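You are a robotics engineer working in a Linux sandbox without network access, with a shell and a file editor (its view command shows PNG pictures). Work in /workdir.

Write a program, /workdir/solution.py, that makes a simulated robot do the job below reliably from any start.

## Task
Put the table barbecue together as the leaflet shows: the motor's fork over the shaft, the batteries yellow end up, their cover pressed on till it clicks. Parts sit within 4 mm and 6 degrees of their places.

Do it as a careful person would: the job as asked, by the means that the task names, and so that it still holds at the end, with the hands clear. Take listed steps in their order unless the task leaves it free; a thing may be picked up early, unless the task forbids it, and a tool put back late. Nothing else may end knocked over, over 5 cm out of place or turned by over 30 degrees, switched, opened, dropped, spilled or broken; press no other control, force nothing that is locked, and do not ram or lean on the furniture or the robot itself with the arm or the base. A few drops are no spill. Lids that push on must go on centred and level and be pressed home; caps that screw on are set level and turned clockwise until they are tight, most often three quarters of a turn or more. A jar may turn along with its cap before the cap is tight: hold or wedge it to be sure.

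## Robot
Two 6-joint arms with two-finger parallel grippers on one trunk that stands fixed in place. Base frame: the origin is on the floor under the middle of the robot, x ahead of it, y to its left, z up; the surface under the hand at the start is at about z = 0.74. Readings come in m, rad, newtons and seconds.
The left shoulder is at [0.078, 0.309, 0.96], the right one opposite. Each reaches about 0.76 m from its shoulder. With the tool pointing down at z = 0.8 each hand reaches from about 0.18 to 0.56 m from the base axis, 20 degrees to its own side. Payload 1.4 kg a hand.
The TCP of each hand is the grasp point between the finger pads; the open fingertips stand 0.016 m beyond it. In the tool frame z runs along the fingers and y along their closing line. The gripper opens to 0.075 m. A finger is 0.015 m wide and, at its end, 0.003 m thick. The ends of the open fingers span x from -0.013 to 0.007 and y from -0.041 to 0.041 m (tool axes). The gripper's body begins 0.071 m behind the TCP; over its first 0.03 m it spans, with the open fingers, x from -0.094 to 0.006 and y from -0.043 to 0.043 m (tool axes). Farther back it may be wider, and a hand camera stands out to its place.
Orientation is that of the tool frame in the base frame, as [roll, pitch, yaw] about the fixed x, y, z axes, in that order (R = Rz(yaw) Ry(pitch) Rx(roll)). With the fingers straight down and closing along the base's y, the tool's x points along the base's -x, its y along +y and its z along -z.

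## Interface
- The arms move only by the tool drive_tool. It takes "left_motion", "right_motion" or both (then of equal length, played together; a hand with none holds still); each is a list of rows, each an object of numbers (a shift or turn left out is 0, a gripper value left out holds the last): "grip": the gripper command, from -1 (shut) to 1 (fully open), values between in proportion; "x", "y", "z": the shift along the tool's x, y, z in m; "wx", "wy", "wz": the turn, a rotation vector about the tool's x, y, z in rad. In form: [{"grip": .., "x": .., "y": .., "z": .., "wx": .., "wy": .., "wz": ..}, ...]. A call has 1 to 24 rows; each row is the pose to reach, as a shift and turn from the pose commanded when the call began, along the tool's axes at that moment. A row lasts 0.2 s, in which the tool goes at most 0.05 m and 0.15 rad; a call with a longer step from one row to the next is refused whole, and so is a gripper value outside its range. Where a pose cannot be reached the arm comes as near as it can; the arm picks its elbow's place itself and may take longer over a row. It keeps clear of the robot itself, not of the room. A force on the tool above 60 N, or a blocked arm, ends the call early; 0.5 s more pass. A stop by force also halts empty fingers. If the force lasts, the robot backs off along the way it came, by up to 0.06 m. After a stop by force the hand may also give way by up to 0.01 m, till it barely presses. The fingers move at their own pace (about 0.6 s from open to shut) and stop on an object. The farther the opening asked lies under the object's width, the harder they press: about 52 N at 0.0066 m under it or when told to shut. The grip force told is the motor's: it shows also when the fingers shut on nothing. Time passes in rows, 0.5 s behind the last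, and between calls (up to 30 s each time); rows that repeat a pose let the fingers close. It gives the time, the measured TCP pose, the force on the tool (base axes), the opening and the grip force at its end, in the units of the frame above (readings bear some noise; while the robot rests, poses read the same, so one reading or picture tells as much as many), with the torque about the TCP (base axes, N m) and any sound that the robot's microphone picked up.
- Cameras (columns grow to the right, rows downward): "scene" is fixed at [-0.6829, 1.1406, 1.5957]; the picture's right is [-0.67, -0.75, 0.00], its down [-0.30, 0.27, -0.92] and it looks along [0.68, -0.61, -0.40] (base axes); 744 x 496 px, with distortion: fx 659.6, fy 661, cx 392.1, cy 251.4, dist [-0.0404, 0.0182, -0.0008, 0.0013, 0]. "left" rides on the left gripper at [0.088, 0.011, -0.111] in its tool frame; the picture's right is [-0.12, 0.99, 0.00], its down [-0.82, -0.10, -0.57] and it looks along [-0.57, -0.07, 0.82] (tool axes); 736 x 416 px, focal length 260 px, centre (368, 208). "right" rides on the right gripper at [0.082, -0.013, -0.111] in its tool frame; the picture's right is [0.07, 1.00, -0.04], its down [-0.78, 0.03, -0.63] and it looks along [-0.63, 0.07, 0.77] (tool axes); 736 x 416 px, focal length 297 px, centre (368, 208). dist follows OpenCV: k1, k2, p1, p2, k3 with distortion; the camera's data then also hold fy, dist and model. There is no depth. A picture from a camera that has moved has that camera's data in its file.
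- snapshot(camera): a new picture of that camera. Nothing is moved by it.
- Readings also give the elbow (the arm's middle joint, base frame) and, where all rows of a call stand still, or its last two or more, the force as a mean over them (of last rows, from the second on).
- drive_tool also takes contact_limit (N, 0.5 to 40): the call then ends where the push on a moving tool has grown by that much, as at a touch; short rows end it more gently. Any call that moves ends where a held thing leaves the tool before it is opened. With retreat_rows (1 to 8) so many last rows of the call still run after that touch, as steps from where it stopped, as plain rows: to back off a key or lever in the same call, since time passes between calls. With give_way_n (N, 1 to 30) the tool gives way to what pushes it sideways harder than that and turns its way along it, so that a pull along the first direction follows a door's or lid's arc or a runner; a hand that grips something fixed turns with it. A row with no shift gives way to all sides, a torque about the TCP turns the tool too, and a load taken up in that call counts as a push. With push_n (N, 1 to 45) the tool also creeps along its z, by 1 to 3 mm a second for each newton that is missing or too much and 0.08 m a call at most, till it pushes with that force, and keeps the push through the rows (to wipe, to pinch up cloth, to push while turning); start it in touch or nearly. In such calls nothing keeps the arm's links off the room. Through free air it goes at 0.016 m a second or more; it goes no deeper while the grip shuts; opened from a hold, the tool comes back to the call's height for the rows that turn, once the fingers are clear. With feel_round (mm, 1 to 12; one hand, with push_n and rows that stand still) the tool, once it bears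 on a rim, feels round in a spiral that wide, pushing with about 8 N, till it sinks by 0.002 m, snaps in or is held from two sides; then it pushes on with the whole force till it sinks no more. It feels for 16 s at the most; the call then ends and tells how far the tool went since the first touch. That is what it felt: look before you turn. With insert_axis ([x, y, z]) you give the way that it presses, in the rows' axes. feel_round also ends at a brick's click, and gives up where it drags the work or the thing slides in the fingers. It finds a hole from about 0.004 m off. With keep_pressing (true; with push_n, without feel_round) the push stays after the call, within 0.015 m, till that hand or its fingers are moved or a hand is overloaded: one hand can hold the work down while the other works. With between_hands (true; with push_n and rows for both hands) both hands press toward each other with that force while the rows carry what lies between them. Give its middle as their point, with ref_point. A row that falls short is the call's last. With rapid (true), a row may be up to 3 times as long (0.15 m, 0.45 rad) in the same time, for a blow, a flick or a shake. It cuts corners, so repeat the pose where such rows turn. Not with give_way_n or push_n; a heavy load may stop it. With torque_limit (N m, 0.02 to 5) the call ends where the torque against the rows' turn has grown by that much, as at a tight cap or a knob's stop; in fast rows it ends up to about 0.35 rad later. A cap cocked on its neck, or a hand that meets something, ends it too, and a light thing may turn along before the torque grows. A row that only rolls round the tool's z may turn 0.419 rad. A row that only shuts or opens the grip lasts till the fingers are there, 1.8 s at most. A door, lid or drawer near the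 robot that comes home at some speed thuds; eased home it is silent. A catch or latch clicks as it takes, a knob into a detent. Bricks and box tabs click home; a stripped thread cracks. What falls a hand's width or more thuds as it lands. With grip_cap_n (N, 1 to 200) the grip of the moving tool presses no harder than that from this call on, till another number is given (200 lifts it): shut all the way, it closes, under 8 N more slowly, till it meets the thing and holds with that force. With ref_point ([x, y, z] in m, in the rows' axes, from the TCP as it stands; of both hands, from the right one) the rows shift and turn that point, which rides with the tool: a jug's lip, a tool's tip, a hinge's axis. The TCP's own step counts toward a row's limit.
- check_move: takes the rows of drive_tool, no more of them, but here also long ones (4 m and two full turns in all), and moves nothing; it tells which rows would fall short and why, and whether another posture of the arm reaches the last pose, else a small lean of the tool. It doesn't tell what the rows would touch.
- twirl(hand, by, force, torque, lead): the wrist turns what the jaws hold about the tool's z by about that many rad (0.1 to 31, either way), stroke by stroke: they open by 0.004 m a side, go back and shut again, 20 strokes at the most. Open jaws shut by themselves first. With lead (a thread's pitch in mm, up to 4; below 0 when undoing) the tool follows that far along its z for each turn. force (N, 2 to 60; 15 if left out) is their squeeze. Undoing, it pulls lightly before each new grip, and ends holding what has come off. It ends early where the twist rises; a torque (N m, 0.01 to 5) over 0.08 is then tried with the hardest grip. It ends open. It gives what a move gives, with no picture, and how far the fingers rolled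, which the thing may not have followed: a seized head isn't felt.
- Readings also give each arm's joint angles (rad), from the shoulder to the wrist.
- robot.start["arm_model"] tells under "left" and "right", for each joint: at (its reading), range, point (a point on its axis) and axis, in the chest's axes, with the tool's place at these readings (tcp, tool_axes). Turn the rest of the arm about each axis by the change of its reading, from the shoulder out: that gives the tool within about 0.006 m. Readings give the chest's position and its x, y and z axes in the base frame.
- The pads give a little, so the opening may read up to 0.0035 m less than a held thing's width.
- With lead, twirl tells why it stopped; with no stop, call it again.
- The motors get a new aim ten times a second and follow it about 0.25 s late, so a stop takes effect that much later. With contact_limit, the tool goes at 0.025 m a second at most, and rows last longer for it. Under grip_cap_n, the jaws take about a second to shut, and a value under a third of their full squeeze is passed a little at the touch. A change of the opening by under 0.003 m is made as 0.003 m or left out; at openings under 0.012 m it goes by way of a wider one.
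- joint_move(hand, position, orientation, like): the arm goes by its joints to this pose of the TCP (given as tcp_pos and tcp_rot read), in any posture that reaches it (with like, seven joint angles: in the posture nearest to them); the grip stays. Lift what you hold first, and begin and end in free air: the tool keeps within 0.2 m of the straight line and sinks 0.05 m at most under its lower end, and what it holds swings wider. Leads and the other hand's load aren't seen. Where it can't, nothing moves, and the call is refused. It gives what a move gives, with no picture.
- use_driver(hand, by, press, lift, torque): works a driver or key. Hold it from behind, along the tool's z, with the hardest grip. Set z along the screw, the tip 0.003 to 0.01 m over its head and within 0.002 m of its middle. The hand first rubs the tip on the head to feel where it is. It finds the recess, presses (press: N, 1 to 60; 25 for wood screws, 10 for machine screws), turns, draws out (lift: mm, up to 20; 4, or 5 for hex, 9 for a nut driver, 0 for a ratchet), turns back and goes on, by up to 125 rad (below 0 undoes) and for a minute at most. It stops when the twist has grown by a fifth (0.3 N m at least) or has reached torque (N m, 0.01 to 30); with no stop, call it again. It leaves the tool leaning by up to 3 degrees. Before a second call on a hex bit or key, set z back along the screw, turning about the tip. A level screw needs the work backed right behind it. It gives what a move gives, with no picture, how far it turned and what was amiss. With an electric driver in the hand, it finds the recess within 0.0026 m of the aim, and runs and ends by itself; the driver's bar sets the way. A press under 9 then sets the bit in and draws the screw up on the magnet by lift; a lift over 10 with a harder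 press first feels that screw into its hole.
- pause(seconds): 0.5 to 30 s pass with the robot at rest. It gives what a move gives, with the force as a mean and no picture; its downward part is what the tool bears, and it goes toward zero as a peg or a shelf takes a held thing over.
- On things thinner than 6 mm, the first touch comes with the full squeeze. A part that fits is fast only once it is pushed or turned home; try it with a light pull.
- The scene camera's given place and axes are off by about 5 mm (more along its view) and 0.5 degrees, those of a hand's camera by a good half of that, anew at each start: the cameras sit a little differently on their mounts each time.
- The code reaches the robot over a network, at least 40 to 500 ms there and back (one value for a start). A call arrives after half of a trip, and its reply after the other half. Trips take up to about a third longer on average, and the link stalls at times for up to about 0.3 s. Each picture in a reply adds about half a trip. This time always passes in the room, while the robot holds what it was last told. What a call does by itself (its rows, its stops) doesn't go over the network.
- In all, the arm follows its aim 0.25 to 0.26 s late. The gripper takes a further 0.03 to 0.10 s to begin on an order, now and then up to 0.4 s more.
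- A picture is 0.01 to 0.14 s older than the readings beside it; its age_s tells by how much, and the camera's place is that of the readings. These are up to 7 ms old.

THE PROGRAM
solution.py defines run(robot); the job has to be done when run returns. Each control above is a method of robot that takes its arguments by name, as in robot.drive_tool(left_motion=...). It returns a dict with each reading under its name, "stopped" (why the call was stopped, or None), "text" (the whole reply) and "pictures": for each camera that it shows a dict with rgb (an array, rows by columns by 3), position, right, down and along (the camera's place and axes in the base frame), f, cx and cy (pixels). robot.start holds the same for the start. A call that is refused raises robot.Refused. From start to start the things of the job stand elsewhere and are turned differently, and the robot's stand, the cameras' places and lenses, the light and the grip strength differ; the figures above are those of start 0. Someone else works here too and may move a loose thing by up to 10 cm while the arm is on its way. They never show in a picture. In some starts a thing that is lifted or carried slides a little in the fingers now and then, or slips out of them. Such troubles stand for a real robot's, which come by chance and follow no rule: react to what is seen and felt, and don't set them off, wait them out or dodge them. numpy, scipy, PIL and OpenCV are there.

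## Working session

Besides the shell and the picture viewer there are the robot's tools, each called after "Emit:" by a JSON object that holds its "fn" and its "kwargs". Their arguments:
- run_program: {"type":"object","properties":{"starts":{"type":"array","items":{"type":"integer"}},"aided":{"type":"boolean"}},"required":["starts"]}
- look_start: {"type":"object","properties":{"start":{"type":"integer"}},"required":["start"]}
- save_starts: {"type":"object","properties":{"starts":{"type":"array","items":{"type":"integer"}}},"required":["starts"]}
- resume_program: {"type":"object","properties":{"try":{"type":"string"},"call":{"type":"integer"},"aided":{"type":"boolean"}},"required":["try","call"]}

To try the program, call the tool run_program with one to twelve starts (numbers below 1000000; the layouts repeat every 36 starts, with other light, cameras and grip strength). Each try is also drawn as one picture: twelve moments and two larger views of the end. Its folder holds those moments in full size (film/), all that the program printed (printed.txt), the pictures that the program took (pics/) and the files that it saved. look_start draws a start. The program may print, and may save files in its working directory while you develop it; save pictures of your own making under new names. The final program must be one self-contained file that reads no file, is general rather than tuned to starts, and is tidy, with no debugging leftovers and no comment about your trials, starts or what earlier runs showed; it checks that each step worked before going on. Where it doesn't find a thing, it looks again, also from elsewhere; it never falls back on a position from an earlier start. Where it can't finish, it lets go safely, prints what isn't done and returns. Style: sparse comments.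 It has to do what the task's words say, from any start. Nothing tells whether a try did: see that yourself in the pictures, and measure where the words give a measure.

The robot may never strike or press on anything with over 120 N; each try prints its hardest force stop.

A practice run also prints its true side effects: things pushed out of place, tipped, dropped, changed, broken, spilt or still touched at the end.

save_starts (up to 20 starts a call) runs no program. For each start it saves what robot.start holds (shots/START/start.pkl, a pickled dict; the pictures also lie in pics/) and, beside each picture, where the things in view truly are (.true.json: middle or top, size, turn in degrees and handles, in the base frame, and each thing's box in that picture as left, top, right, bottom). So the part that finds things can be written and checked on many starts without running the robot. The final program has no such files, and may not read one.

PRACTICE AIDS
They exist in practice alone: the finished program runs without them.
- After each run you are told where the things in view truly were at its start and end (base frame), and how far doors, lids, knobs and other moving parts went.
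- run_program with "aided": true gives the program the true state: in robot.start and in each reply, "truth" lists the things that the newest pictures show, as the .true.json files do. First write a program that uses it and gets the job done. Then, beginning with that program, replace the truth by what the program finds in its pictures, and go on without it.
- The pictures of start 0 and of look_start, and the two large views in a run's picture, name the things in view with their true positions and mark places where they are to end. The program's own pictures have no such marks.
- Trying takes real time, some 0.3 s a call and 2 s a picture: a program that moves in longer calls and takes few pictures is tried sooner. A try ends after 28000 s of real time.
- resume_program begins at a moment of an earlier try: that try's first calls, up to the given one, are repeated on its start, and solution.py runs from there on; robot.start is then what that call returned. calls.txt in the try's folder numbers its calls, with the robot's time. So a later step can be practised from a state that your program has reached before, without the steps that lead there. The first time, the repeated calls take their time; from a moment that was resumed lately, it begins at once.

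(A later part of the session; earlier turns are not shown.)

```bash
cd /workdir && cat src/e_room.py src/i_job.py
```

```text
from d_arm import *  # build: drop


# ---------------------------------------------------------------- seeing and moving in the room

TRUNK = Shape([box(-150, 148, -430, 430, 830, 897), box(-90, 50, -60, 60, 0, 1700)]
              + [rod((60, s * 300, 897), (60, s * 300, 1000), 52) for s in SIDES], step=100)
STANDING = sigmas(1, 1, 0.3, 0.15, 0.15, 1)
PUSHED = sigmas(7, 7, 0, 0, 0, 4)
JOLTED = sigmas(2, 2, 3, 2, 2, 2)
SLID = sigmas(3, 0.2, 3, 0.3, 5, 0.3)


class Room:
    """The things on the table as the cameras see them, and the arms among them."""

    def __init__(self, robot):
        self.robot, self.belief, self.things = robot, Belief(), []
        self.table = Frame(self.belief, None, shift(z=0.74), sigmas(0, 0, 8, 0, 0, 0))
        self.arms = [Arm(robot, self.belief, side) for side in HANDS]
        self.scene = None

    @property
    def scale(self):
        return self.belief.scale

    @property
    def level(self):
        return self.table.at[2, 3]

    def other(self, arm):
        return self.arms[arm is self.arms[0]]

    def all(self, kind):
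        return [thing for thing in self.things if thing.kind is kind]

    def add(self, kind, at, deviations):
        """Takes note of a thing on the table, and of what it holds if it is a rack."""
        thing = Thing(kind, self.table, inv(self.table.at) @ at, deviations)
        self.things += [thing] + [Thing(part, thing, shift(*np.multiply(place, MM * self.scale)), loose)
                                  for part, place, loose in STOCK.get(kind, ())]
        return thing

    # seeing

    def look(self, arm=None):
        """A new picture from a hand, or from the scene camera, without the robot in it."""
        name = arm.side if arm else "scene"
        picture = self.robot.snapshot(camera=name)["pictures"][name]
        if arm:
            arm.stand_at(camera_pose(picture) @ inv(arm.mount))
        elif self.scene is None:
            self.scene = Frame(self.belief, None, camera_pose(picture), sigmas(8, 8, 8, .5, .5, .5))
        frame = arm.camera if arm else self.scene
        view = View(picture, frame.at)
        view.frame, view.reading = frame, arm and arm.reading
        if arm:
            gripper = gripper_shape(arm.width)
            if arm.finger_views < 4 and not arm.held:
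                self.find_fingers(arm, view, gripper)
            for hull in gripper.hulls:
                view.blank(apply(arm.at, hull), 16 if hull[:, 2].max() < -0.05 else 3)
        for hull in TRUNK.hulls:
            view.blank(hull)
        for seen in [self.other(arm)] if arm else self.arms:
            centres, radii, _ = seen.balls(seen.angles, seen.width)
            upper = np.linspace(*seen.links(seen.angles)[0][:2], 7)
            view.blank_balls(np.r_[centres, upper], np.r_[radii, [0.04] * 7] + 0.012)
        return view

    def find_fingers(self, arm, view, gripper):
        """The fingers' outline tells how the camera truly sits on the hand."""
        slope = arm.slope() - lever(arm.at[:3, 3] - view.eye) @ arm.camera.slope()
        noise = np.diag(sigmas(0.3, 0.3, 0.3, 0.3, 0.3, 0.3) ** 2)
        fit = fit_shape(view, gripper, arm.at, slope @ self.belief.spread @ slope.T + noise, 1)
        if fit.over(0.4):
            self.accept(view, arm, fit, slope, noise)
            arm.finger_views += 1

    def expect(self, view, thing):
        """How the thing's pose in the picture follows from the states, and the picture's noise."""
        if view.reading is not None:
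            view.frame.parent.stand_at(view.reading)
        view.camera = view.frame.at
        sight = thing.at[:3, 3] - view.eye
        slope = thing.slope() - lever(sight) @ view.frame.slope()
        slope[:3, 0] -= sight
        blur = 0.1 * MM + 0.25 * norm(sight) / view.f
        return slope, np.diag([blur] * 3 + [blur / thing.kind.shape.extent] * 3) ** 2

    def accept(self, view, frame, fit, slope, noise):
        surprise = twist_between(frame.at, fit.at)
        noise = noise + np.diag(np.repeat(0.08 * norm(surprise.reshape(2, 3), axis=1), 3)) ** 2
        self.belief.update(slope, noise, fit.information, fit.information @ surprise + fit.pull)
        view.camera = view.frame.at

    def fit(self, view, thing, tries=20, doubt=np.zeros(6)):
        slope, noise = self.expect(view, thing)
        extra = both(thing.parent.at[:3, :3]) * doubt
        spread = slope @ self.belief.spread @ slope.T + noise + extra @ extra.T
        others = [other.body for other in self.things if other is not thing]
        return fit_shape(view, thing.kind.shape, thing.at, spread, self.scale, others, tries)

    def observe(self, view, thing, doubt=None, tries=20):
        """Corrects the belief by the thing's edges. With `doubt` it may have moved that far."""
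        fit = self.fit(view, thing, tries)
        if doubt is not None and fit.length > 0:
            moved = self.fit(view, thing, 100 if fit.score > 0.55 else 500, doubt)
            if moved.over(max(thing.kind.plain, fit.score + 0.02 + 15 / fit.length)):
                thing.loosen(doubt)
                fit = moved
        seen = fit.over(thing.kind.plain)
        if seen:
            self.accept(view, thing, fit, *self.expect(view, thing))
        return seen

    def track(self, view, thing):
        """Observes a thing that may have moved a little, and first what it rests on."""
        doubt = PUSHED if thing.parent is self.table else SLID
        if isinstance(thing.parent, Thing):
            self.track(view, thing.parent)
            doubt = JOLTED
        thing.loosen(0.05 * doubt)
        return self.observe(view, thing, doubt)

    # moving

    def gap(self, centres, radii, bodies):
        """The least distance of each set of balls from the table and the bodies."""
        gaps = centres[..., 2] - self.level
        for shape, placement in bodies:
            gaps = np.minimum(gaps, shape.distance(apply(inv(placement), centres), radii + 0.025))
        return (gaps - radii).min(-1)

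    def clearance(self, arm, angles, width, load=None, ignore=()):
        """For each posture, the least gap between the arm with its load and everything else."""
        centres, radii, tool = arm.balls(angles, width)
        own = np.arange(len(radii) - 7)
        least = (TRUNK.distance(centres, radii + 0.05) - radii)[..., own[:-2]].min(-1) - 0.022
        if load is not None:
            own = np.r_[own, len(radii) + np.arange(len(load))]
            centres = np.concatenate([centres, apply(tool, load)], -2)
            radii = np.r_[radii, np.zeros(len(load))]
        bodies = [t.body for t in self.things if t is not arm.held and t not in ignore]
        least = np.minimum(least, self.gap(centres, radii, bodies + [(TRUNK, np.eye(4))]))

        shoulder, elbow = np.split(arm.links(angles)[0][..., :2, :], 2, -2)
        offsets, along = centres[..., own, :] - shoulder, unit(elbow - shoulder)
        nearest = (offsets * along).sum(-1, keepdims=True).clip(0, 0.264) * along
        return np.minimum(least, (norm(offsets - nearest, axis=-1) - radii[own] - 0.04).min(-1))

    def load_of(self, arm):
        return arm.held and apply(arm.held.local, arm.held.kind.shape.probes * self.scale)

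    def gap_between_arms(self, arm, angles):
        def balls(one, at):
            centres, radii, tool = one.balls(at, one.width)
            big = (radii > 0.008) | (np.arange(len(radii)) % 6 == 0)
            load = np.zeros((0, 3)) if one.held is None else self.load_of(one)[::4]
            return (np.concatenate([centres[..., big, :], apply(tool, load)], -2),
                    np.r_[radii[big], np.full(len(load), 0.01)])

        other = self.other(arm)
        (a, ra), (b, rb) = balls(arm, angles), balls(other, other.angles)
        return (norm(a[..., None, :] - b, axis=-1) - ra[:, None] - rb).min((-1, -2))

    def detours(self, arm, goal):
        """Paths of joint angles to a pose: the straight one, then up, over and down, ever wider."""
        ends = np.array([arm.command, arm.reading_for(goal)])
        legs = arm.joints_for(shift(z=np.arange(0, 0.4, 0.0125)) @ ends[:, None])[0]
        legs[:, 1:] = legs[:, 1:].clip(*INNER_LIMITS)
        level = np.rint((ends[:, 2, 3].max() - ends[:, 2, 3]) / 0.0125).astype(int)
        shapes = [((0, 0), 0)] + [(level + rise, 0) for rise in range(0, 16, 3)]
        chance = np.random.default_rng(0)
        for width in np.linspace(0.1, 0.6, 150):
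            bulge = width * (chance.normal(size=6) - [0, 0.5, 0.8, 0, 0, 0])
            shapes.append((chance.integers(0, level + 10), bulge))
        for (up, down), bulge in shapes:
            first, last = legs[0, :up + 1], legs[1, :down + 1][::-1]
            count = int((np.abs(first[-1] - last[0]) + 3 * np.abs(bulge)).max() / 0.04) + 2
            share = np.linspace(0, 1, count)[1:-1, None]
            over = first[-1] + share * (last[0] - first[-1]) + np.sin(np.pi * share) * bulge
            path = np.r_[first, over.clip(*INNER_LIMITS), last]
            outward = ((arm.links(path)[0][:, 3] - arm.foot) * rz(path[:, 0])[..., 0]).sum(1)
            if outward.min() > min(0.09, *outward[[0, -1]]) - 0.01:
                yield path

    def route(self, arm, goal):
        """The first path that keeps clear of everything, or else the one that does so best."""
        best = -1, None
        for path in self.detours(arm, goal):
            gaps = np.minimum(self.clearance(arm, path, arm.width, self.load_of(arm)),
                              self.gap_between_arms(arm, path) - 0.02)
            gone = np.r_[0, np.cumsum(norm(np.diff(path, axis=0), axis=1))]
            wanted = np.minimum(np.minimum(gaps[0] + 0.02 * gone, 0.02),
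                                gaps[-1] + 0.02 * (gone[-1] - gone)) - 0.002
            share = ((gaps + 0.003) / (wanted.clip(0) + 0.003))[gaps < wanted].min(initial=1)
            if share > best[0]:
                best = share, path
            if share > 0.85:
                break
        if best[0] < 0.8: self.tight(arm, *best)  # dev
        return best[1] if best[0] > 0.45 else None

    def travel(self, arm, goal, opening=None):
        path = self.route(arm, goal)
        if path is None:
            raise Trouble(f"the {arm.side} arm finds no free way")
        arm.follow(path, pace=0.6 if arm.held else 0.85)
        if not arm.in_step or norm(arm.miss[:3]) > (0.012 if arm.held else 0.005):
            arm.fall_in_step()
        if opening is not None and abs(opening - arm.width) > 0.004:
            arm.jaws(opening)

    def leanings(self, arm, tools):
        """The poses, leant ever more from or toward the shoulder."""
        leans = np.array([0, 0.05, -0.05, 0.1, -0.1, 0.2, -0.2, 0.35])
        axis = np.cross(tools[..., :3, 3] - arm.foot, UP)
        return nudged(tools, np.multiply.outer(leans, np.concatenate([0 * axis, unit(axis)], -1)))

    def within_reach(self, arm, tool):
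        tools = self.leanings(arm, tool)
        return tools[np.argmax(arm.solve(tools)[1].clip(None, 0.01))]

    def stand_off(self, arm, tool, distance, opening):
        """A pose about that far behind the given one, in reach and with room for the jaws."""
        if distance < 0.01:
            return shift(z=distance) @ tool
        back, up = combinations(distance * np.array([1, 0.7, 0.4]), distance * np.arange(5) / 3)
        tools = self.leanings(arm, shift(z=up) @ tool @ shift(z=-back)).reshape(-1, 4, 4)
        angles, spare = arm.solve(tools)
        cost = (norm(twist_between(tools[0], tools) * np.repeat([1, 0.15], 3), axis=1)
                + 20 * (distance / 6 - self.clearance(arm, angles, opening)).clip(0)
                + 20 * (0.03 - spare).clip(0))
        return tools[cost.argmin()]

    def hover(self, arm, tool):
        """Stands the open hand off from a pose, so that its camera sees what is there."""
        self.travel(arm, self.stand_off(arm, tool, 0.06, 0.065), 0.065)

    def park(self, arm):
        angles = np.array([np.sign(arm.foot[1]) * 0.7, 0.1, -0.1, -0.2, 0, 0])
        if np.abs(arm.angles - angles).max() > 0.25:
            self.travel(arm, arm.links(angles)[2])

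    def visit(self, arm, target, heading, elevation, distance):
        """Brings a hand's camera to look at a point, as nearly as it can from the given side."""
        radial = np.arctan2(*(target - arm.foot)[1::-1])
        yaw, pitch, far = combinations(radial + np.arange(-2.1, 2.2, 0.3), np.arange(-0.3, 1.3, 0.2),
                                       (1, 1.25, 1.5, 2, 2.6, 3.4))
        axes = rz(yaw) @ ry(-pitch) @ DOWN
        sight = arm.mount[:3, :3] @ [0, np.sin(0.3), np.cos(0.3)]
        tools = pose(axes, target - axes @ arm.mount[:3, 3] - distance * far[:, None] * (axes @ sight))
        cost = norm(axes @ sight - rz(heading) @ ry(elevation)[:, 0], axis=1) + 0.6 * far
        angles, spare = arm.solve(tools)
        order = [k for k in np.argsort(cost) if spare[k] > 0.06][:60]
        free = (self.clearance(arm, angles[order], WIDEST, self.load_of(arm)) > 0.024) \
            & (self.gap_between_arms(arm, angles[order]) > 0.045)
        if not free.any():
            raise Trouble(f"the {arm.side} camera has no place to look from")
        self.travel(arm, tools[order][free][0], None if arm.held else WIDEST)
        return self.look(arm)
from g_plan import *  # build: drop


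# ---------------------------------------------------------------- handling the parts

CREEP = sigmas(0.4, 0.1, 0.4, 0.15, 0.8, 0.15)
OFFSETS = np.transpose(combinations(*[np.arange(-3.2, 3.3, 0.4) * MM] * 2))


class Handler(Planner):
    """Takes, carries, drags and seats things, and checks each move."""

    def base(self, step):
        return self.all(MOTOR)[0] if STEPS[step][0] in (BATTERY, COVER) else self.trough

    def seat(self, step):
        base, seat = self.base(step), self.seat_on_trough(step)
        if base is not self.trough:
            seat = inv(self.seat_on_trough(self.parts.index(base))) @ seat
        return base.at @ seat

    def off_seat(self, step):
        return twist_between(np.eye(4), inv(self.seat(step)) @ self.parts[step].at)

    def seated(self, step):
        off = self.off_seat(step)
        return norm(off[:3]) < 3.5 * MM and norm(off[3:]) < 5 * DEG

    def approach(self, arm, thing, grip, opening, short=0):
        """Brings the jaws to a pose on the thing, looking on the way."""
        planned = thing.at @ grip
        self.park(self.other(arm))
        self.hover(arm, planned)
        for back in (0.03, short):
            if not self.track(self.look(arm), thing):
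                raise Lost(thing)
            change = twist_between(planned, thing.at @ grip)
            if norm(change[:3]) > 0.012 or norm(change[3:]) > 8 * DEG:
                raise Trouble(f"the {thing.kind.name} has moved")
            if back > short:
                arm.jaws(opening)
            arm.trim()
            arm.move(self.stand_off(arm, thing.at @ grip, back, opening), 0.008)

    def grasp(self, arm, thing, hold):
        kind = thing.kind
        self.approach(arm, thing, self.grips(kind)[hold], self.opening(kind, hold))
        arm.jaws(0)
        print('  width', arm.width, 'miss', arm.miss / sigmas(1, 1, 1, 1, 1, 1))  # dev
        if not -0.0035 < arm.width - kind.holds.widths[hold] * self.scale < 0.002 or arm.width < 0.001:
            arm.jaws(self.opening(kind, hold))
            arm.move(self.stand_off(arm, arm.at, 0.03, arm.width))
            raise Trouble(f"the {kind.name} was not gripped well")

    def take(self, arm, thing, hold, like):
        kind, grip = thing.kind, self.grips(thing.kind)[hold]
        note(f'{kind.name.split()[-1]}:{arm.side[0]}{hold}@{PITCHES[hold % len(PITCHES)]}')  # dev
        thing.local = thing.local @ kind.turns[like]
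        self.grasp(arm, thing, hold)
        offset = twist_between(np.eye(4), inv(arm.at) @ thing.at @ grip)
        print('  offset', offset / sigmas(1, 1, 1, 1, 1, 1))  # dev
        centred = nudged(np.eye(4), offset * [1, 0, 1, 0, 1, 0])
        thing.attach(arm, arm.at @ centred @ inv(grip), sigmas(1.2, 0.6, 1.2, 0.8, 1.2, 0.8))
        arm.hold(thing)
        self.track(self.look(arm), thing)
        arm.move(shift(z=kind.lift + 0.008) @ arm.aim, 0.008)

    def watch(self, arm, base=None):
        """Looks at how the load sits in the hand, and at what it is to go on."""
        view = self.look(arm)
        arm.held.loosen(CREEP)
        if base is not None and not self.track(view, base):
            raise Lost(base)
        return self.track(view, arm.held)

    def lower(self, arm, place, start, end=-0.001):
        """Lets the load down over a place until it bears; tells how high over it that is."""
        for height in np.r_[np.arange(start - 0.003, end, -0.005), end]:
            arm.move(place @ shift(z=height) @ inv(arm.held.local), 0.004)
            print('  down', round(height / MM), arm.miss / sigmas(1, 1, 1, 1, 1, 1), arm.force)  # dev
            if arm.miss[2] > 0.003:
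                break
        return (inv(place) @ arm.held.at)[2, 3]

    def insert(self, arm, base, seat, entry, home=0.003):
        """Lets the load into a seat on `base`. Where it lands on the rim, it is lifted and tried
        at the likeliest spot that is left."""
        thing, rim = arm.held, entry * self.scale
        chances = np.exp(-0.5 * (norm(OFFSETS, axis=1) / 0.0013) ** 2)

        def tool(aside, height):
            return self.within_reach(arm, base.at @ seat @ shift(*aside, height) @ inv(thing.local))

        def off():
            return twist_between(np.eye(4), inv(base.at @ seat) @ thing.at)

        self.travel(arm, tool((0, 0), rim + 0.02))
        for attempt in range(24):
            aside = OFFSETS[chances.argmax()]
            for height in (0.012, 0.007, 0.003)[attempt > 0:]:
                if attempt % 3 == 0 and height > 0.003:
                    self.watch(arm, base)
                if attempt == 0 or height == 0.003:
                    arm.trim()
                arm.move(tool(aside, rim + height), 0.004)
                print('  over', aside / MM, off() / sigmas(1, 1, 1, 1, 1, 1), 'miss', arm.miss / sigmas(1, 1, 1, 1, 1, 1), arm.force)  # dev
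            chances *= 1 - 0.8 * np.exp(-0.5 * (norm(OFFSETS - off()[:2], axis=1) / 0.0006) ** 2)
            height = self.lower(arm, base.at @ seat @ shift(*aside), rim, home - 0.004)
            if height < home + 0.001:
                self.watch(arm, base)
                print('  lowered', (off() / sigmas(1, 1, 1, 1, 1, 1)).round(1))  # dev
                if off()[2] < home + 0.001 and norm(off()[3:]) < 4 * DEG:
                    return
            note('x')  # dev
            rim = max(rim, min(height, entry * self.scale + 0.004))
            arm.move(tool(aside, rim + 0.012), 0.008)
        raise Trouble(f"the {thing.kind.name} does not go into its seat")

    def release(self, arm, thing, parent, deviations):
        """Opens the jaws a little, draws them up, and looks at how the thing stands."""
        at, arm.held = thing.at, None
        if parent is self.table:
            at = pose(rz(yaw_of(at)), (*at[:2, 3], self.level))
        thing.attach(parent, at, deviations)
        arm.jaws(arm.width + 0.008)
        self.withdraw(arm, thing)

    def withdraw(self, arm, thing):
        tool = arm.at
        arm.move(self.within_reach(arm, shift(z=0.028) @ tool), 0.008)
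        self.hover(arm, tool)
        if not self.track(self.look(arm), thing):
            raise Lost(thing)

    def put(self, arm, step):
        thing, base = self.parts[step], self.base(step)
        self.insert(arm, base, inv(base.at) @ self.seat(step), thing.kind.entry,
                    0.008 if thing.kind is COVER else 0.003)
        if thing.kind is COVER:
            self.press(arm, step)
        self.release(arm, thing, base, sigmas(1.2, 1.2, 1.5, 1.5, 1.5, 1.5))
        print('  end', thing.kind.name, (self.off_seat(step) / sigmas(1, 1, 1, 1, 1, 1)).round(1))  # dev

    def press(self, arm, step):
        start = arm.at
        for push in range(6, 50, 4):
            arm.move(start, 0.002, push)
            say('  press', push, (self.off_seat(step) / sigmas(1, 1, 1, 1, 1, 1)).round(1), arm.force, arm.reply.get('heard'))  # dev
            if arm.clicked or norm(arm.miss[:3]) > 0.009:
                break
        self.watch(arm, self.base(step))
        arm.move(arm.at, 0.002)

    def pull(self, thing):
        """Draws a thing nearer, with the fingertips on its top."""
        plan = self.plan_pull(thing)
        if plan is None:
            raise Trouble(f"no hand can get at the {thing.kind.name}")
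        arm, tool, way = plan
        note(f'pull:{norm(way) / MM:.0f}@{np.degrees(np.arccos(-tool[2, 2])):.0f}')  # dev
        touch = inv(thing.at) @ tool
        self.approach(arm, thing, touch, 0.006, 0.003)
        tool = thing.at @ touch
        arm.move(tool, 0.004, push=4)
        print('  pull', arm.miss / sigmas(1, 1, 1, 1, 1, 1), arm.force)  # dev
        arm.move(shift(*way) @ tool, 0.006, push=4)
        print('  pull', arm.miss / sigmas(1, 1, 1, 1, 1, 1), arm.force)  # dev
        thing.attach(self.table, shift(*(arm.at - tool)[:2, 3]) @ thing.at, sigmas(5, 5, 0.3, 0.2, 0.2, 9))
        self.withdraw(arm, thing)

    def set_down(self, arm, spot):
        thing = arm.held
        self.travel(arm, self.within_reach(arm, shift(z=0.018) @ spot @ inv(thing.local)))
        self.watch(arm)
        arm.trim()
        self.lower(arm, spot, 0.012)
        self.release(arm, thing, self.table, STANDING)

    def drag(self, path):
        plan = self.plan_trough_grip(path)
        if plan is None:
            raise Trouble("no hand can move the trough")
        arm, hold, reach = plan
        note(f'drag:{arm.side[0]}{reach}/{len(path)}>{yaw_of(path[-1]) / DEG:.0f}')  # dev
        self.grasp(arm, self.trough, hold)
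        offset = inv(self.trough.at) @ arm.at
        self.trough.attach(arm, self.trough.at, STANDING)
        try:
            arm.follow(arm.solve(path[:reach] @ offset)[0], pace=0.2)
        finally:
            arm.move(arm.at, 0.004)
            self.release(arm, self.trough, self.table, sigmas(4, 4, 0.3, 0.15, 0.15, 3))


# ---------------------------------------------------------------- the job

class Job(Handler):
    def __init__(self, robot):
        super().__init__(robot)
        self.docked = False

    def move_aside(self, step, keep_off=()):
        plan = self.plan_shift(step, keep_off)
        if plan is None:
            return False
        arm, hold, like, spot = plan
        self.take(arm, self.parts[step], hold, like)
        note('aside')  # dev
        self.set_down(arm, spot)
        return True

    def advance(self, step):
        """Does the next thing that a step needs, and tells whether that has finished the step."""
        if (step == 1 and not self.docked
                or min(self.seat_costs(arm, step).min() for arm in self.arms) > HOPELESS_COST):
            path, barring = self.plan_drag(range(step, len(STEPS) if step else 1))
            if barring:
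                swept = [(TROUGH.shape, stand @ pose(np.eye(3) * self.scale)) for stand in path]
                if not self.move_aside(self.parts.index(barring[0]), swept):
                    raise Trouble(f"the {barring[0].kind.name} is in the trough's way")
                return False
            if len(path) > 1:
                self.drag(path)
                return False
            self.docked = step > 0
        cost, arm, hold, like = self.plan_direct(step)
        easiest = min(self.seat_costs(one, step).min() for one in self.arms)
        print(' cost', round(cost, 1), round(easiest, 1))  # dev
        if cost > easiest + REGRIP_COST and self.move_aside(step):
            return False
        if not np.isfinite(cost):
            raise Trouble(f"no hand can bring the {self.parts[step].kind.name} to its seat")
        self.take(arm, self.parts[step], hold, like)
        self.put(arm, step)
        return True
```

```bash
cd /workdir && cat src/g_plan.py; cat dev/hook.py dev/r1.py
```

```text
from e_room import *  # build: drop


# ---------------------------------------------------------------- planning

CELL, MAP_CORNER, MAP_SIZE = 0.004, np.array([0.05, -0.95]), (260, 450)
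REGRIP_COST, DRAG_COST, HOPELESS_COST = 2.5, 2.0, 9.0


def cells(points):
    whole = np.rint((points[..., :2] - MAP_CORNER) / CELL).astype(np.int32)
    return whole.clip(0, np.subtract(MAP_SIZE, 1))


def patch(image, points, value):
    cv2.fillConvexPoly(image, cv2.convexHull(cells(points)[:, ::-1].astype(np.int32)), value)


def least_on(image, poses, points):
    """For each pose, the map's least value under the points."""
    least = np.full(len(poses), np.inf)
    for point in points:
        least = np.minimum(least, image[tuple(cells(poses[:, :2, :3] @ point + poses[:, :2, 3]).T)])
    return least


def footprint(points, spacing=0.014):
    """The lowest of the points over each small square."""
    points = points[np.argsort(points[:, 2])]
    return points[np.unique(np.rint(points[:, :2] / spacing), axis=0, return_index=True)[1]]


class Planner(Room):
    """Chooses grips, places to set parts down, and where the trough has to stand."""

    def grips(self, kind):
        holds = kind.holds
        return pose(holds.axes, holds.points * self.scale - PAD * holds.axes[..., 2])

    def opening(self, kind, hold):
        return np.minimum(WIDEST, kind.holds.widths[hold] * self.scale + 2 * kind.play)

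    def seat_on_trough(self, step):
        _, place, yaw = STEPS[step]
        return pose(rz(yaw * DEG), np.multiply(place, MM * self.scale))

    def riders(self):
        """The trough and all that is on it."""
        return [thing for thing in self.things if thing.rides_on(self.trough)]

    # grips

    def strain(self, arm, tools, rise, rough=False):
        """What it costs to come near the arm's limits at the poses and `rise` above them."""
        solve = arm.joints_for if rough else arm.solve
        spare = np.minimum(solve(tools)[1], solve(shift(z=rise) @ tools)[1]) - 0.03 * rough
        return np.where(spare > 0.025, 8 * (0.25 - spare).clip(0), np.inf)

    def pick_costs(self, arm, thing, at=None, ignore=()):
        """For each hold, the cost of taking the thing by it, and the best of its like turns."""
        kind, real = thing.kind, at is None
        tools = (thing.at if real else at) @ kind.turns[:, None] @ self.grips(kind)
        distinct, first, back = np.unique(tools.reshape(-1, 16).round(5) + 0, True, True, axis=0)
        distinct = distinct.reshape(-1, 4, 4)
        costs = self.strain(arm, distinct, kind.lift + 0.008)
        openings = self.opening(kind, first % tools.shape[1])
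        for opening in np.unique(openings[np.isfinite(costs)]):
            some = np.isfinite(costs) & (openings == opening)
            there = distinct[some]
            ends = np.array([there, there @ shift(z=-0.04), shift(z=kind.lift + 0.01) @ there])
            gaps = self.clearance(arm, arm.solve(ends)[0], opening,
                                  ignore=ignore if real else [thing]).min(0)
            costs[some] += np.where(gaps > 0.002, 100 * (0.004 - gaps).clip(0), np.inf)
        costs = costs[back].reshape(tools.shape[:2])
        return costs.min(0), costs.argmin(0)

    def room_costs(self, arm, step):
        """For each hold, the cost of its own, and none but if the hand has room at the seat."""
        kind, size = STEPS[step][0], pose(np.eye(3) * self.scale)
        bodies = [self.trough.body] + [(STEPS[k][0].shape, self.trough.at @ self.seat_on_trough(k) @ size)
                                       for k in range(step)]
        tools = self.trough.at @ self.seat_on_trough(step) @ self.grips(kind)
        costs = kind.holds.costs.copy()
        for width in np.unique(kind.holds.widths):
            some, balls = kind.holds.widths == width, arm.hand_balls(width * self.scale + 0.004)
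            radii = balls[:, 3] + 0.005 * (balls[:, 3] > 0.008)
            gaps = self.gap(apply(tools[some], balls[:, :3]), radii, bodies)
            costs[some] += np.where(gaps > -0.003, 500 * (0.001 - gaps).clip(0), np.inf)
        return costs

    def seat_costs(self, arm, step):
        kind = STEPS[step][0]
        tools = self.trough.at @ self.seat_on_trough(step) @ self.grips(kind)
        costs = self.room_costs(arm, step) + self.strain(arm, tools, kind.entry + 0.02)
        some = np.isfinite(costs)
        if some.any():
            gaps = self.clearance(arm, arm.solve(tools[some])[0], 0.03,
                                  ignore=self.riders() + [self.parts[step]])
            costs[some] += np.where(gaps > 0.008, 0, np.inf)
        return costs

    def plan_direct(self, step):
        """The cheapest arm, hold and like turn that bring a step's part to its seat in one go."""
        plans = []
        for arm in self.arms:
            costs, turns = self.pick_costs(arm, self.parts[step])
            costs += self.seat_costs(arm, step)
            plans.append((costs.min(), arm, costs.argmin(), turns[costs.argmin()]))
        return min(plans, key=lambda plan: plan[0])

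    # the table from above

    def free_map(self, bodies, above=0.0):
        """Each cell's distance from the bodies' parts that stand higher than `above`."""
        free = np.ones(MAP_SIZE, np.uint8)
        for shape, placement in bodies:
            for hull in shape.hulls:
                corners = apply(placement, hull)
                if corners[:, 2].max() > self.level + above:
                    patch(free, corners, 0)
        return cv2.distanceTransform(free, cv2.DIST_L2, 5).clip(0, 100) * CELL

    def mark_table(self):
        """The table is trusted only as far as things stand on it."""
        area = np.zeros(MAP_SIZE, np.uint8)
        patch(area, np.concatenate([apply(thing.body[1], thing.kind.shape.corners)
                                    for thing in self.things if thing.parent is self.table]), 1)
        self.inland = cv2.distanceTransform(area, cv2.DIST_L2, 5) * CELL

    def free_spots(self, thing, keep_off=()):
        """Upright poses on the table where the thing has room, and a cost for tight ones."""
        kind = thing.kind
        x, y, yaw = combinations(np.arange(0.2, 0.72, 0.025), np.arange(-0.75, 0.5, 0.025),
                                 np.arange(0, 360 / len(kind.turns), 30) * DEG)
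        spots = pose(rz(yaw), np.c_[x, y, 0 * x + self.level])
        bodies = [t.body for t in self.things if t is not thing] + list(keep_off)
        outline = footprint(kind.shape.probes * self.scale)
        room = least_on(self.free_map(bodies), spots, outline)
        good = (room > 0.018) & (least_on(self.inland, spots, outline) > 0.003)
        return spots[good], 40 * (0.045 - room[good]).clip(0)

    def plan_shift(self, step, keep_off=()):
        """A spot to bring a step's part to, from which it can be taken on to its seat."""
        thing = self.parts[step]
        kind, grips = thing.kind, self.grips(thing.kind)
        spots, crowded = self.free_spots(thing, keep_off)
        picks = [self.pick_costs(arm, thing) for arm in self.arms]
        seats = [kind.holds.costs if keep_off else self.seat_costs(arm, step) for arm in self.arms]

        def cheapest(arm, costs):
            holds = [k for k in np.lexsort((costs, ~kind.holds.usual)) if np.isfinite(costs[k])][:40]
            turns = kind.turns[::len(kind.turns) // 6 or 1]
            tools = spots[:, None] @ (turns[:, None] @ grips[holds]).reshape(-1, 4, 4)
            return (self.strain(arm, tools, 0.02, rough=True)
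                    + np.tile(costs[holds], len(turns))).min(1, initial=np.inf)

        there = [cheapest(arm, pick[0] + kind.holds.costs) for arm, pick in zip(self.arms, picks)]
        onward = [cheapest(arm, seat) for arm, seat in zip(self.arms, seats)]
        rough = (np.min(there, 0) + np.min(onward, 0) + crowded
                 + norm(spots[:, :3, 3] - thing.at[:3, 3], axis=1))
        plans = []
        for k in np.argsort(rough)[:min(60, np.isfinite(rough).sum())]:
            onward = min((self.pick_costs(arm, thing, spots[k])[0] + seat).min()
                         for arm, seat in zip(self.arms, seats))
            for arm, (costs, turns) in zip(self.arms, picks):
                down, down_turns = self.pick_costs(arm, thing, spots[k])
                costs = costs + kind.holds.costs + down + onward + crowded[k]
                hold = costs.argmin()
                if np.isfinite(costs[hold]):
                    plans.append((costs[hold], arm, hold, turns[hold],
                                  spots[k] @ kind.turns[down_turns[hold]]))
            if len(plans) > 5:
                break
        return min(plans, key=lambda plan: plan[0])[1:] if plans else None

    def plan_pull(self, thing):
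        """An arm, where its shut fingertips go on the thing's top, and the way they draw it."""
        corners = [apply(thing.body[1], hull) for hull in thing.kind.shape.hulls]
        middle, points = apply(thing.body[1], thing.kind.shape.middle), []
        for top in (hull[hull[:, 2] > hull[:, 2].max() - 0.0015] for hull in corners):
            points += [top.mean(0)] + list(0.35 * top.mean(0) + 0.65 * top[::len(top) // 4 or 1])
        outline = footprint(apply(thing.body[1], thing.kind.shape.probes))
        free = self.free_map([t.body for t in self.things if t is not thing], outline[:, 2].min() - self.level)
        plans = []
        for arm in self.arms:
            radial = np.arctan2(*(middle - arm.foot)[1::-1])
            index, yaw, pitch = combinations(range(len(points)), radial + np.array([0, 0.2, -0.2]),
                                             np.arange(10, 63, 4) * DEG)
            tips = np.array(points)[index]
            tools = pose(rz(yaw) @ ry(-pitch) @ DOWN, tips) @ shift(-0.0063, 0, -0.015)
            costs = self.strain(arm, tools, 0.012) + pitch + 20 * norm(tips - middle, axis=1)
            for heading in radial + np.arange(-1.2, 1.3, 0.3):
                way = -np.arange(11)[:, None] * 0.01 * rz(heading)[:, 0]
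                room = least_on(free, pose(position=way), outline)
                way = way[:np.cumprod(room >= min(0.025, room[0] - CELL)).sum()]
                gain = norm(middle - arm.foot) - norm(middle + way[-1] - arm.foot)
                for k in np.argsort(costs)[:min(12, np.isfinite(costs).sum()) * (gain > 0.008)]:
                    angles = arm.solve(pose(position=way) @ tools[k])[0]
                    if (self.clearance(arm, angles, 0.006, ignore=[thing]).min() > 0.001
                            and self.clearance(arm, angles[0], 0.006) > -0.002):
                        plans.append((costs[k] - 60 * gain, arm, tools[k], way[-1]))
                        break
        return min(plans, key=lambda plan: plan[0])[1:] if plans else None

    # the trough's place

    def stand_costs(self, stands, steps, rough):
        """For each pose of the trough, what the steps would cost. The first has to be possible."""
        total = np.zeros(len(stands))
        for step, holds in steps:
            kind, alive = STEPS[step][0], np.isfinite(total)
            best = np.full(alive.sum(), np.inf if step == steps[0][0] else HOPELESS_COST)
            for arm, costs in zip(self.arms, holds):
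                for hold in np.nonzero(np.isfinite(costs) & kind.holds.usual)[0]:
                    open_to = best > costs[hold]
                    if open_to.any():
                        tools = stands[alive][open_to] @ (self.seat_on_trough(step) @ self.grips(kind)[hold])
                        cost = costs[hold] + self.strain(arm, tools, kind.entry + 0.025, rough)
                        cost[(tools @ arm.mount)[:, 0, 3] < 0.19] = np.inf
                        best[open_to] = np.minimum(best[open_to], cost)
            total[alive] += best
            total[total > total.min() + 16] = np.inf
        return total

    def plan_drag(self, steps):
        """The trough's way to the best place for the steps, and the small parts that bar it."""
        here, riders = self.trough.at, self.riders()
        grid = [here[0, 3] + np.arange(-30, 8) * 0.018, here[1, 3] + np.arange(-14, 15) * 0.018,
                yaw_of(here) + np.arange(-20, 21) * 9 * DEG]
        x, y, yaw = combinations(*grid)
        number = np.arange(len(x)).reshape([len(g) for g in grid])
        stands, start = pose(rz(yaw), np.c_[x, y, 0 * x + here[2, 3]]), number[30, 14, 20]

        outline = footprint(np.concatenate([apply(inv(here) @ t.body[1], t.kind.shape.probes)
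                                            for t in riders] + [TROUGH_FLOOR * self.scale]))
        tiers = np.array([0, 0.036, 0.053, 0.075])
        tier = np.searchsorted(tiers, outline[:, 2] - 0.005).clip(1) - 1
        near = np.nonzero((least_on(self.inland, stands, outline[tier == 0]) > 0.012)
                          | (norm(stands[:, :3, 3] - here[:3, 3], axis=1) < 0.04)
                          & (np.abs(yaw - yaw[start]) < 10 * DEG))[0]

        def gaps(things, tiers):
            least, bodies = np.zeros(len(stands)), [thing.body for thing in things]
            least[near] = np.min([least_on(self.free_map(bodies, above), stands[near], outline[tier == k])
                                  for k, above in enumerate(tiers)], 0)
            return least

        rest = [t for t in self.things if t not in riders and t.rides_on(self.table)]
        small = [t for t in rest if t.kind in (MOTOR, BATTERY, COVER)]
        groups = [[t for t in rest if t not in small]] + [[t] for t in small]
        passing = np.array([gaps(group, tiers) for group in groups])
        beside = np.array([gaps([t for t in group if t in self.parts], 0 * tiers) for group in groups])
        crowded = 60 * (0.03 - beside).clip(0) + 4 * (beside < 0.005)
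        crowded[0] /= 4

        moves = np.array([m for m in product((-1, 0, 1), repeat=3) if any(m)])
        inner = np.intersect1d(number[1:-1, 1:-1, 1:-1], near)
        tails = np.repeat(inner, len(moves))
        heads = tails + np.tile(moves @ number.strides // number.itemsize, len(inner))
        lengths = np.tile(norm(moves * [0.018, 0.018, 0.025], axis=1), len(inner))
        ways = []
        for stays in product((True, False), repeat=len(small)):
            stays = np.array([True, *stays])
            gap = passing[stays].min(0)
            free = gap[heads] > min(0.009, gap[start] - 0.002)
            weights = lengths * (2 + 500 * (0.025 - gap[heads]).clip(0))
            graph = csr_matrix((weights[free], (tails[free], heads[free])), (len(x), len(x)))
            cost, before = dijkstra(graph, indices=start, return_predecessors=True)
            cost += DRAG_COST * (cost > 0) + REGRIP_COST * (~stays).sum() + crowded[stays].sum(0)
            ways.append((cost, before, [t for t, stay in zip(small, stays[1:]) if not stay]))

        holds = []
        for step in steps:
            regrip = REGRIP_COST if self.parts[step].parent is self.table else np.inf
            holds.append((step, [self.room_costs(arm, step) + np.minimum(
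                self.pick_costs(arm, self.parts[step], ignore=riders)[0], regrip) for arm in self.arms]))
        way = np.min([cost for cost, _, _ in ways], 0)
        goals = np.nonzero(np.isfinite(way))[0]
        for rough, keep in ((True, 150), (False, 1)):
            total = way[goals] + self.stand_costs(stands[goals], holds, rough)
            goals = goals[np.argsort(total)[:keep]]
        path = [goals[0] if np.isfinite(total.min()) else start]
        _, before, barring = min(ways, key=lambda one: one[0][path[0]])
        while path[-1] != start:
            path.append(before[path[-1]])
        corners = np.c_[x, y, yaw][path[::-1]]
        corners[1:-1] = (corners[:-2] + 2 * corners[1:-1] + corners[2:]) / 4
        return pose(rz(corners[:, 2]), np.insert(corners[:, :2], 2, here[2, 3], 1)), barring

    def plan_trough_grip(self, path):
        """The arm and hold that take the trough farthest along its way."""
        grips, riders, plans = self.grips(TROUGH), self.riders(), []
        for arm in self.arms:
            costs = self.pick_costs(arm, self.trough)[0] + TROUGH.holds.costs
            for hold in np.nonzero(np.isfinite(costs))[0]:
                angles, spare = arm.solve(path @ grips[hold])
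                free = (spare > 0.025) & (self.clearance(arm, angles, 0.02, ignore=riders) > 0.012)
                reach = np.cumprod(free).sum()
                while 1 < reach < len(path) and spare[reach - 1] < 0.12:
                    reach -= 1
                cost = costs[hold] + 4 * (0.25 - spare[reach - 1]).clip(0)
                plans.append((cost - 0.6 * reach - 3 * (reach == len(path)), arm, hold, reach))
        plans = [plan for plan in plans if plan[3] > 1]
        return min(plans, key=lambda plan: plan[0])[1:] if plans else None
# ---- dev hooks: logging
import pickle, time, traceback, builtins
np.set_printoptions(precision=2,suppress=True,linewidth=200)
LOG=[]; FITS=[]; OUT=[]; T0=time.time()
def print(*a,**k): OUT.append(' '.join(str(x) for x in a))
def say(*a): print(*a); builtins.print(*a)
NOTES=[]
def note(a): print('NOTE',a,len(LOG)); NOTES.append(a)
class Tap:
    def __init__(s,r): s.r=r; s.start=r.start; s.Refused=r.Refused; LOG.append(('start',{},s.slim(r.start))); s.clock=0
    def slim(s,r):
        r=dict(r); r['pictures']={c:{**p,'rgb':cv2.imencode('.png',p['rgb'])[1]} for c,p in r.get('pictures',{}).items()}; return r
    def __getattr__(s,n):
        def f(**k):
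            try: r=getattr(s.r,n)(**k)
            except s.r.Refused as e: print('   REFUSED',n,e); LOG.append((n,k,{'refused':str(e)})); raise
            LOG.append((n,k,s.slim(r))); s.clock=r.get('clock',s.clock)
            odd={a:b for a,b in r.items() if not a.startswith(('left_','right_','chest','left joints','right joints')) and a not in('text','pictures','clock','truth','taken','stopped')}
            if odd or r['stopped']: print('   !!',len(LOG)-1,n,str(odd or r['stopped'])[:260])
            return r
        return f
_fit=Room.fit
def fit(s,view,thing,*a,**k):
    t=time.time(); F=_fit(s,view,thing,*a,**k); d=twist_between(thing.at,F.at)/sigmas(1,1,1,1,1,1)
    sl,no=s.expect(view,thing)
    FITS.append(dict(pic=view.id,kind=thing.kind.name,camera=view.camera,guess=thing.at,at=F.at,scale=s.scale,score=F.score,length=F.length,spread=sl@s.belief.spread@sl.T+no,others=[(o.kind.name,o.at) for o in s.things if o is not thing]))
    print(f'     fit {len(FITS)-1} pic {view.id} {thing.kind.name} {F.score:.2f}/{F.length:.0f} d',d.round(1),f'scale {s.scale:.4f}')
    return F
Room.fit=fit
MASKS={}
def tight(s,arm,g,path):
    G=s.clearance(arm,path,arm.width,s.load_of(arm)); G0=s.clearance(arm,path,arm.width); A=s.gap_between_arms(arm,path)-.02; k=np.minimum(G,A).argmin()
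    c,r,tool=arm.balls(path[k],arm.width)
    if arm.held: l=apply(tool,s.load_of(arm)); c=np.r_[c,l]; r=np.r_[r,0*l[:,0]]
    w=min([(s.gap(c,r,[t.body]),t.kind.name) for t in s.things if t is not arm.held]+[(s.gap(c,r,[(TRUNK,np.eye(4))]),'trunk')])
    print(f'  TIGHT {g:.2f} at {k}/{len(path)} all {G[k]*1000:.0f} noload {G0[k]*1000:.0f} arms {A[k]*1000:.0f} {w[1]} {w[0]*1000:.0f}',path[0],path[-1])
Room.tight=tight
_look=Room.look
def look(s,arm=None):
    v=_look(s,arm); v.id=len(LOG)-1; MASKS[v.id]=np.packbits(v.clear); return v
Room.look=look
def finish():
    say(' '.join(NOTES),f'{time.time()-T0:.0f}s')
    open('out.txt','w').write('\n'.join(OUT)); pickle.dump(dict(log=LOG,fits=FITS,masks=MASKS),open('log.pkl','wb'))
def truths():
    T={}
    for _,_,r in LOG:
        t=r.get('truth') or []
        if isinstance(t,dict): t=t['things']
        N={}
        for a in t: N.setdefault(a['name'].split()[-1],{})[tuple(a['centre'])]=a
        for n,v in N.items():
            if len(v)>=len(T.get(n,[])): T[n]=list(v.values())
    return T
def from_truth(job,T,wide=sigmas(3,3,.3,.15,.15,2)):
    s=T['trough'][0]['size'][0]/.312; z=T['trough'][0]['foot_top_z'][0]+.002
    job.belief.scale=s; job.table.local[2,3]=z
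    P=lambda t,dy=0:pose(rz((t['yaw']+dy)*DEG),(*t['centre'][:2],z))
    job.add(TROUGH,P(T['trough'][0])@shift(-.025*s,-.0225*s),wide)
    for n,k in dict(grate=GRATE,battery=BATTERY,cover=COVER,guard=GUARD).items():
        for t in T.get(n,[]): job.add(k,P(t),wide)
    job.add(MOTOR,P(T['motor'][0])@shift(.0055*s),wide)
    for n,k,dy in (('rest',REST_RACK,0),('shaft',CRADLE,0),('spit',SPIT_RACK,90)):
        M=P(T[n][0],dy); M[:2,3]=np.mean([t['centre'][:2] for t in T[n]],0); M=M@shift(-STOCK[k][0][1][0]*MM*s)
        job.add(k,M,wide)
    if 'leaflet' in T: job.add(LEAFLET,T['leaflet'],wide)
def assign(job):
    job.trough=job.all(TROUGH)[0]; job.parts=[]
    for kind,*_ in STEPS: job.parts.append([t for t in job.all(kind) if t not in job.parts][0])
    job.mark_table()
def run(robot):
    tap=Tap(robot)
    try:
        job=Job(tap)
        V=[]
        NEAR=lambda a:[a,0.15,-0.2,-0.15,0,0]; FAR=lambda a:[a,0.62,-0.75,-0.15,0,0]
        for arm,poses in zip(job.arms,([NEAR(-.65),FAR(-.35),NEAR(.15)],[NEAR(.75),FAR(.35),NEAR(.15),FAR(-.3),NEAR(-.55)])):
            arm.jaws(0.004)
            for a in poses:
                job.travel(arm,arm.links(np.array(a))[2]); V.append(job.look(arm))
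            job.park(arm)
        V.append(job.look())
        from_truth(job,truths()); job.belief.fade(job.belief.span,0,[0.004])
        for v in V:
            for k in (TROUGH,SPIT_RACK,GRATE,MOTOR,REST_RACK,CRADLE,GUARD,COVER,BATTERY):
                for t in job.all(k): job.observe(v,t,tries=300 if k is TROUGH else 40)
        assign(job); step=0; bad=0
        while step<len(STEPS) and bad<5:
            print('step',step,len(LOG),round(time.time()-T0))
            try: step+=job.advance(step)
            except Trouble as e:
                note(f'[{e} #{len(LOG)}]'); bad+=1
                for a in job.arms:
                    if isinstance(e,Lost) and a.held is e.thing:
                        t=a.held; a.held=None; note(f'DROP h={(t.at[2,3]-job.level)*1000:.0f}'); t.attach(job.table,pose(rz(yaw_of(t.at)),(*t.at[:2,3],job.level)),STANDING)
                        job.look(a); job.visit(a,t.at[:3,3],0,1,.25); job.look()
                        tt=min(truths()[t.kind.name.split()[-1]],key=lambda x:norm(x['centre']-t.at[:3,3])); say(tt); bad=9
                if bad==9 or any(a.held for a in job.arms): break
                if isinstance(e,Lost):
                    t=e.thing
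                    if t is not job.trough and t.rides_on(job.trough): step+=1; continue
                    while isinstance(t.parent,Thing): t=t.parent
                    for a in job.arms: job.park(a)
                    a=job.arms[int(t.at[1,3]<0.05)]
                    v=job.visit(a,t.at[:3,3],0,1,.3); job.look(); j2=Room(tap); from_truth(j2,truths())
                    c=[x for x in j2.all(t.kind) if all(norm(x.at[:3,3]-o.at[:3,3])>.025 for o in job.all(t.kind) if o is not t)]
                    c=min(c,key=lambda x:norm(x.at[:3,3]-t.at[:3,3])); note(f'moved{(twist_between(t.at,c.at)/sigmas(1,1,1,1,1,1)).round()[[0,1,5]]}')
                    t.attach(job.table,c.at,sigmas(6,6,.3,.15,.15,3)); t.local[2,3]=0; job.observe(v,t,tries=200)
    except Exception: say(traceback.format_exc()[-700:])
    finish()
```

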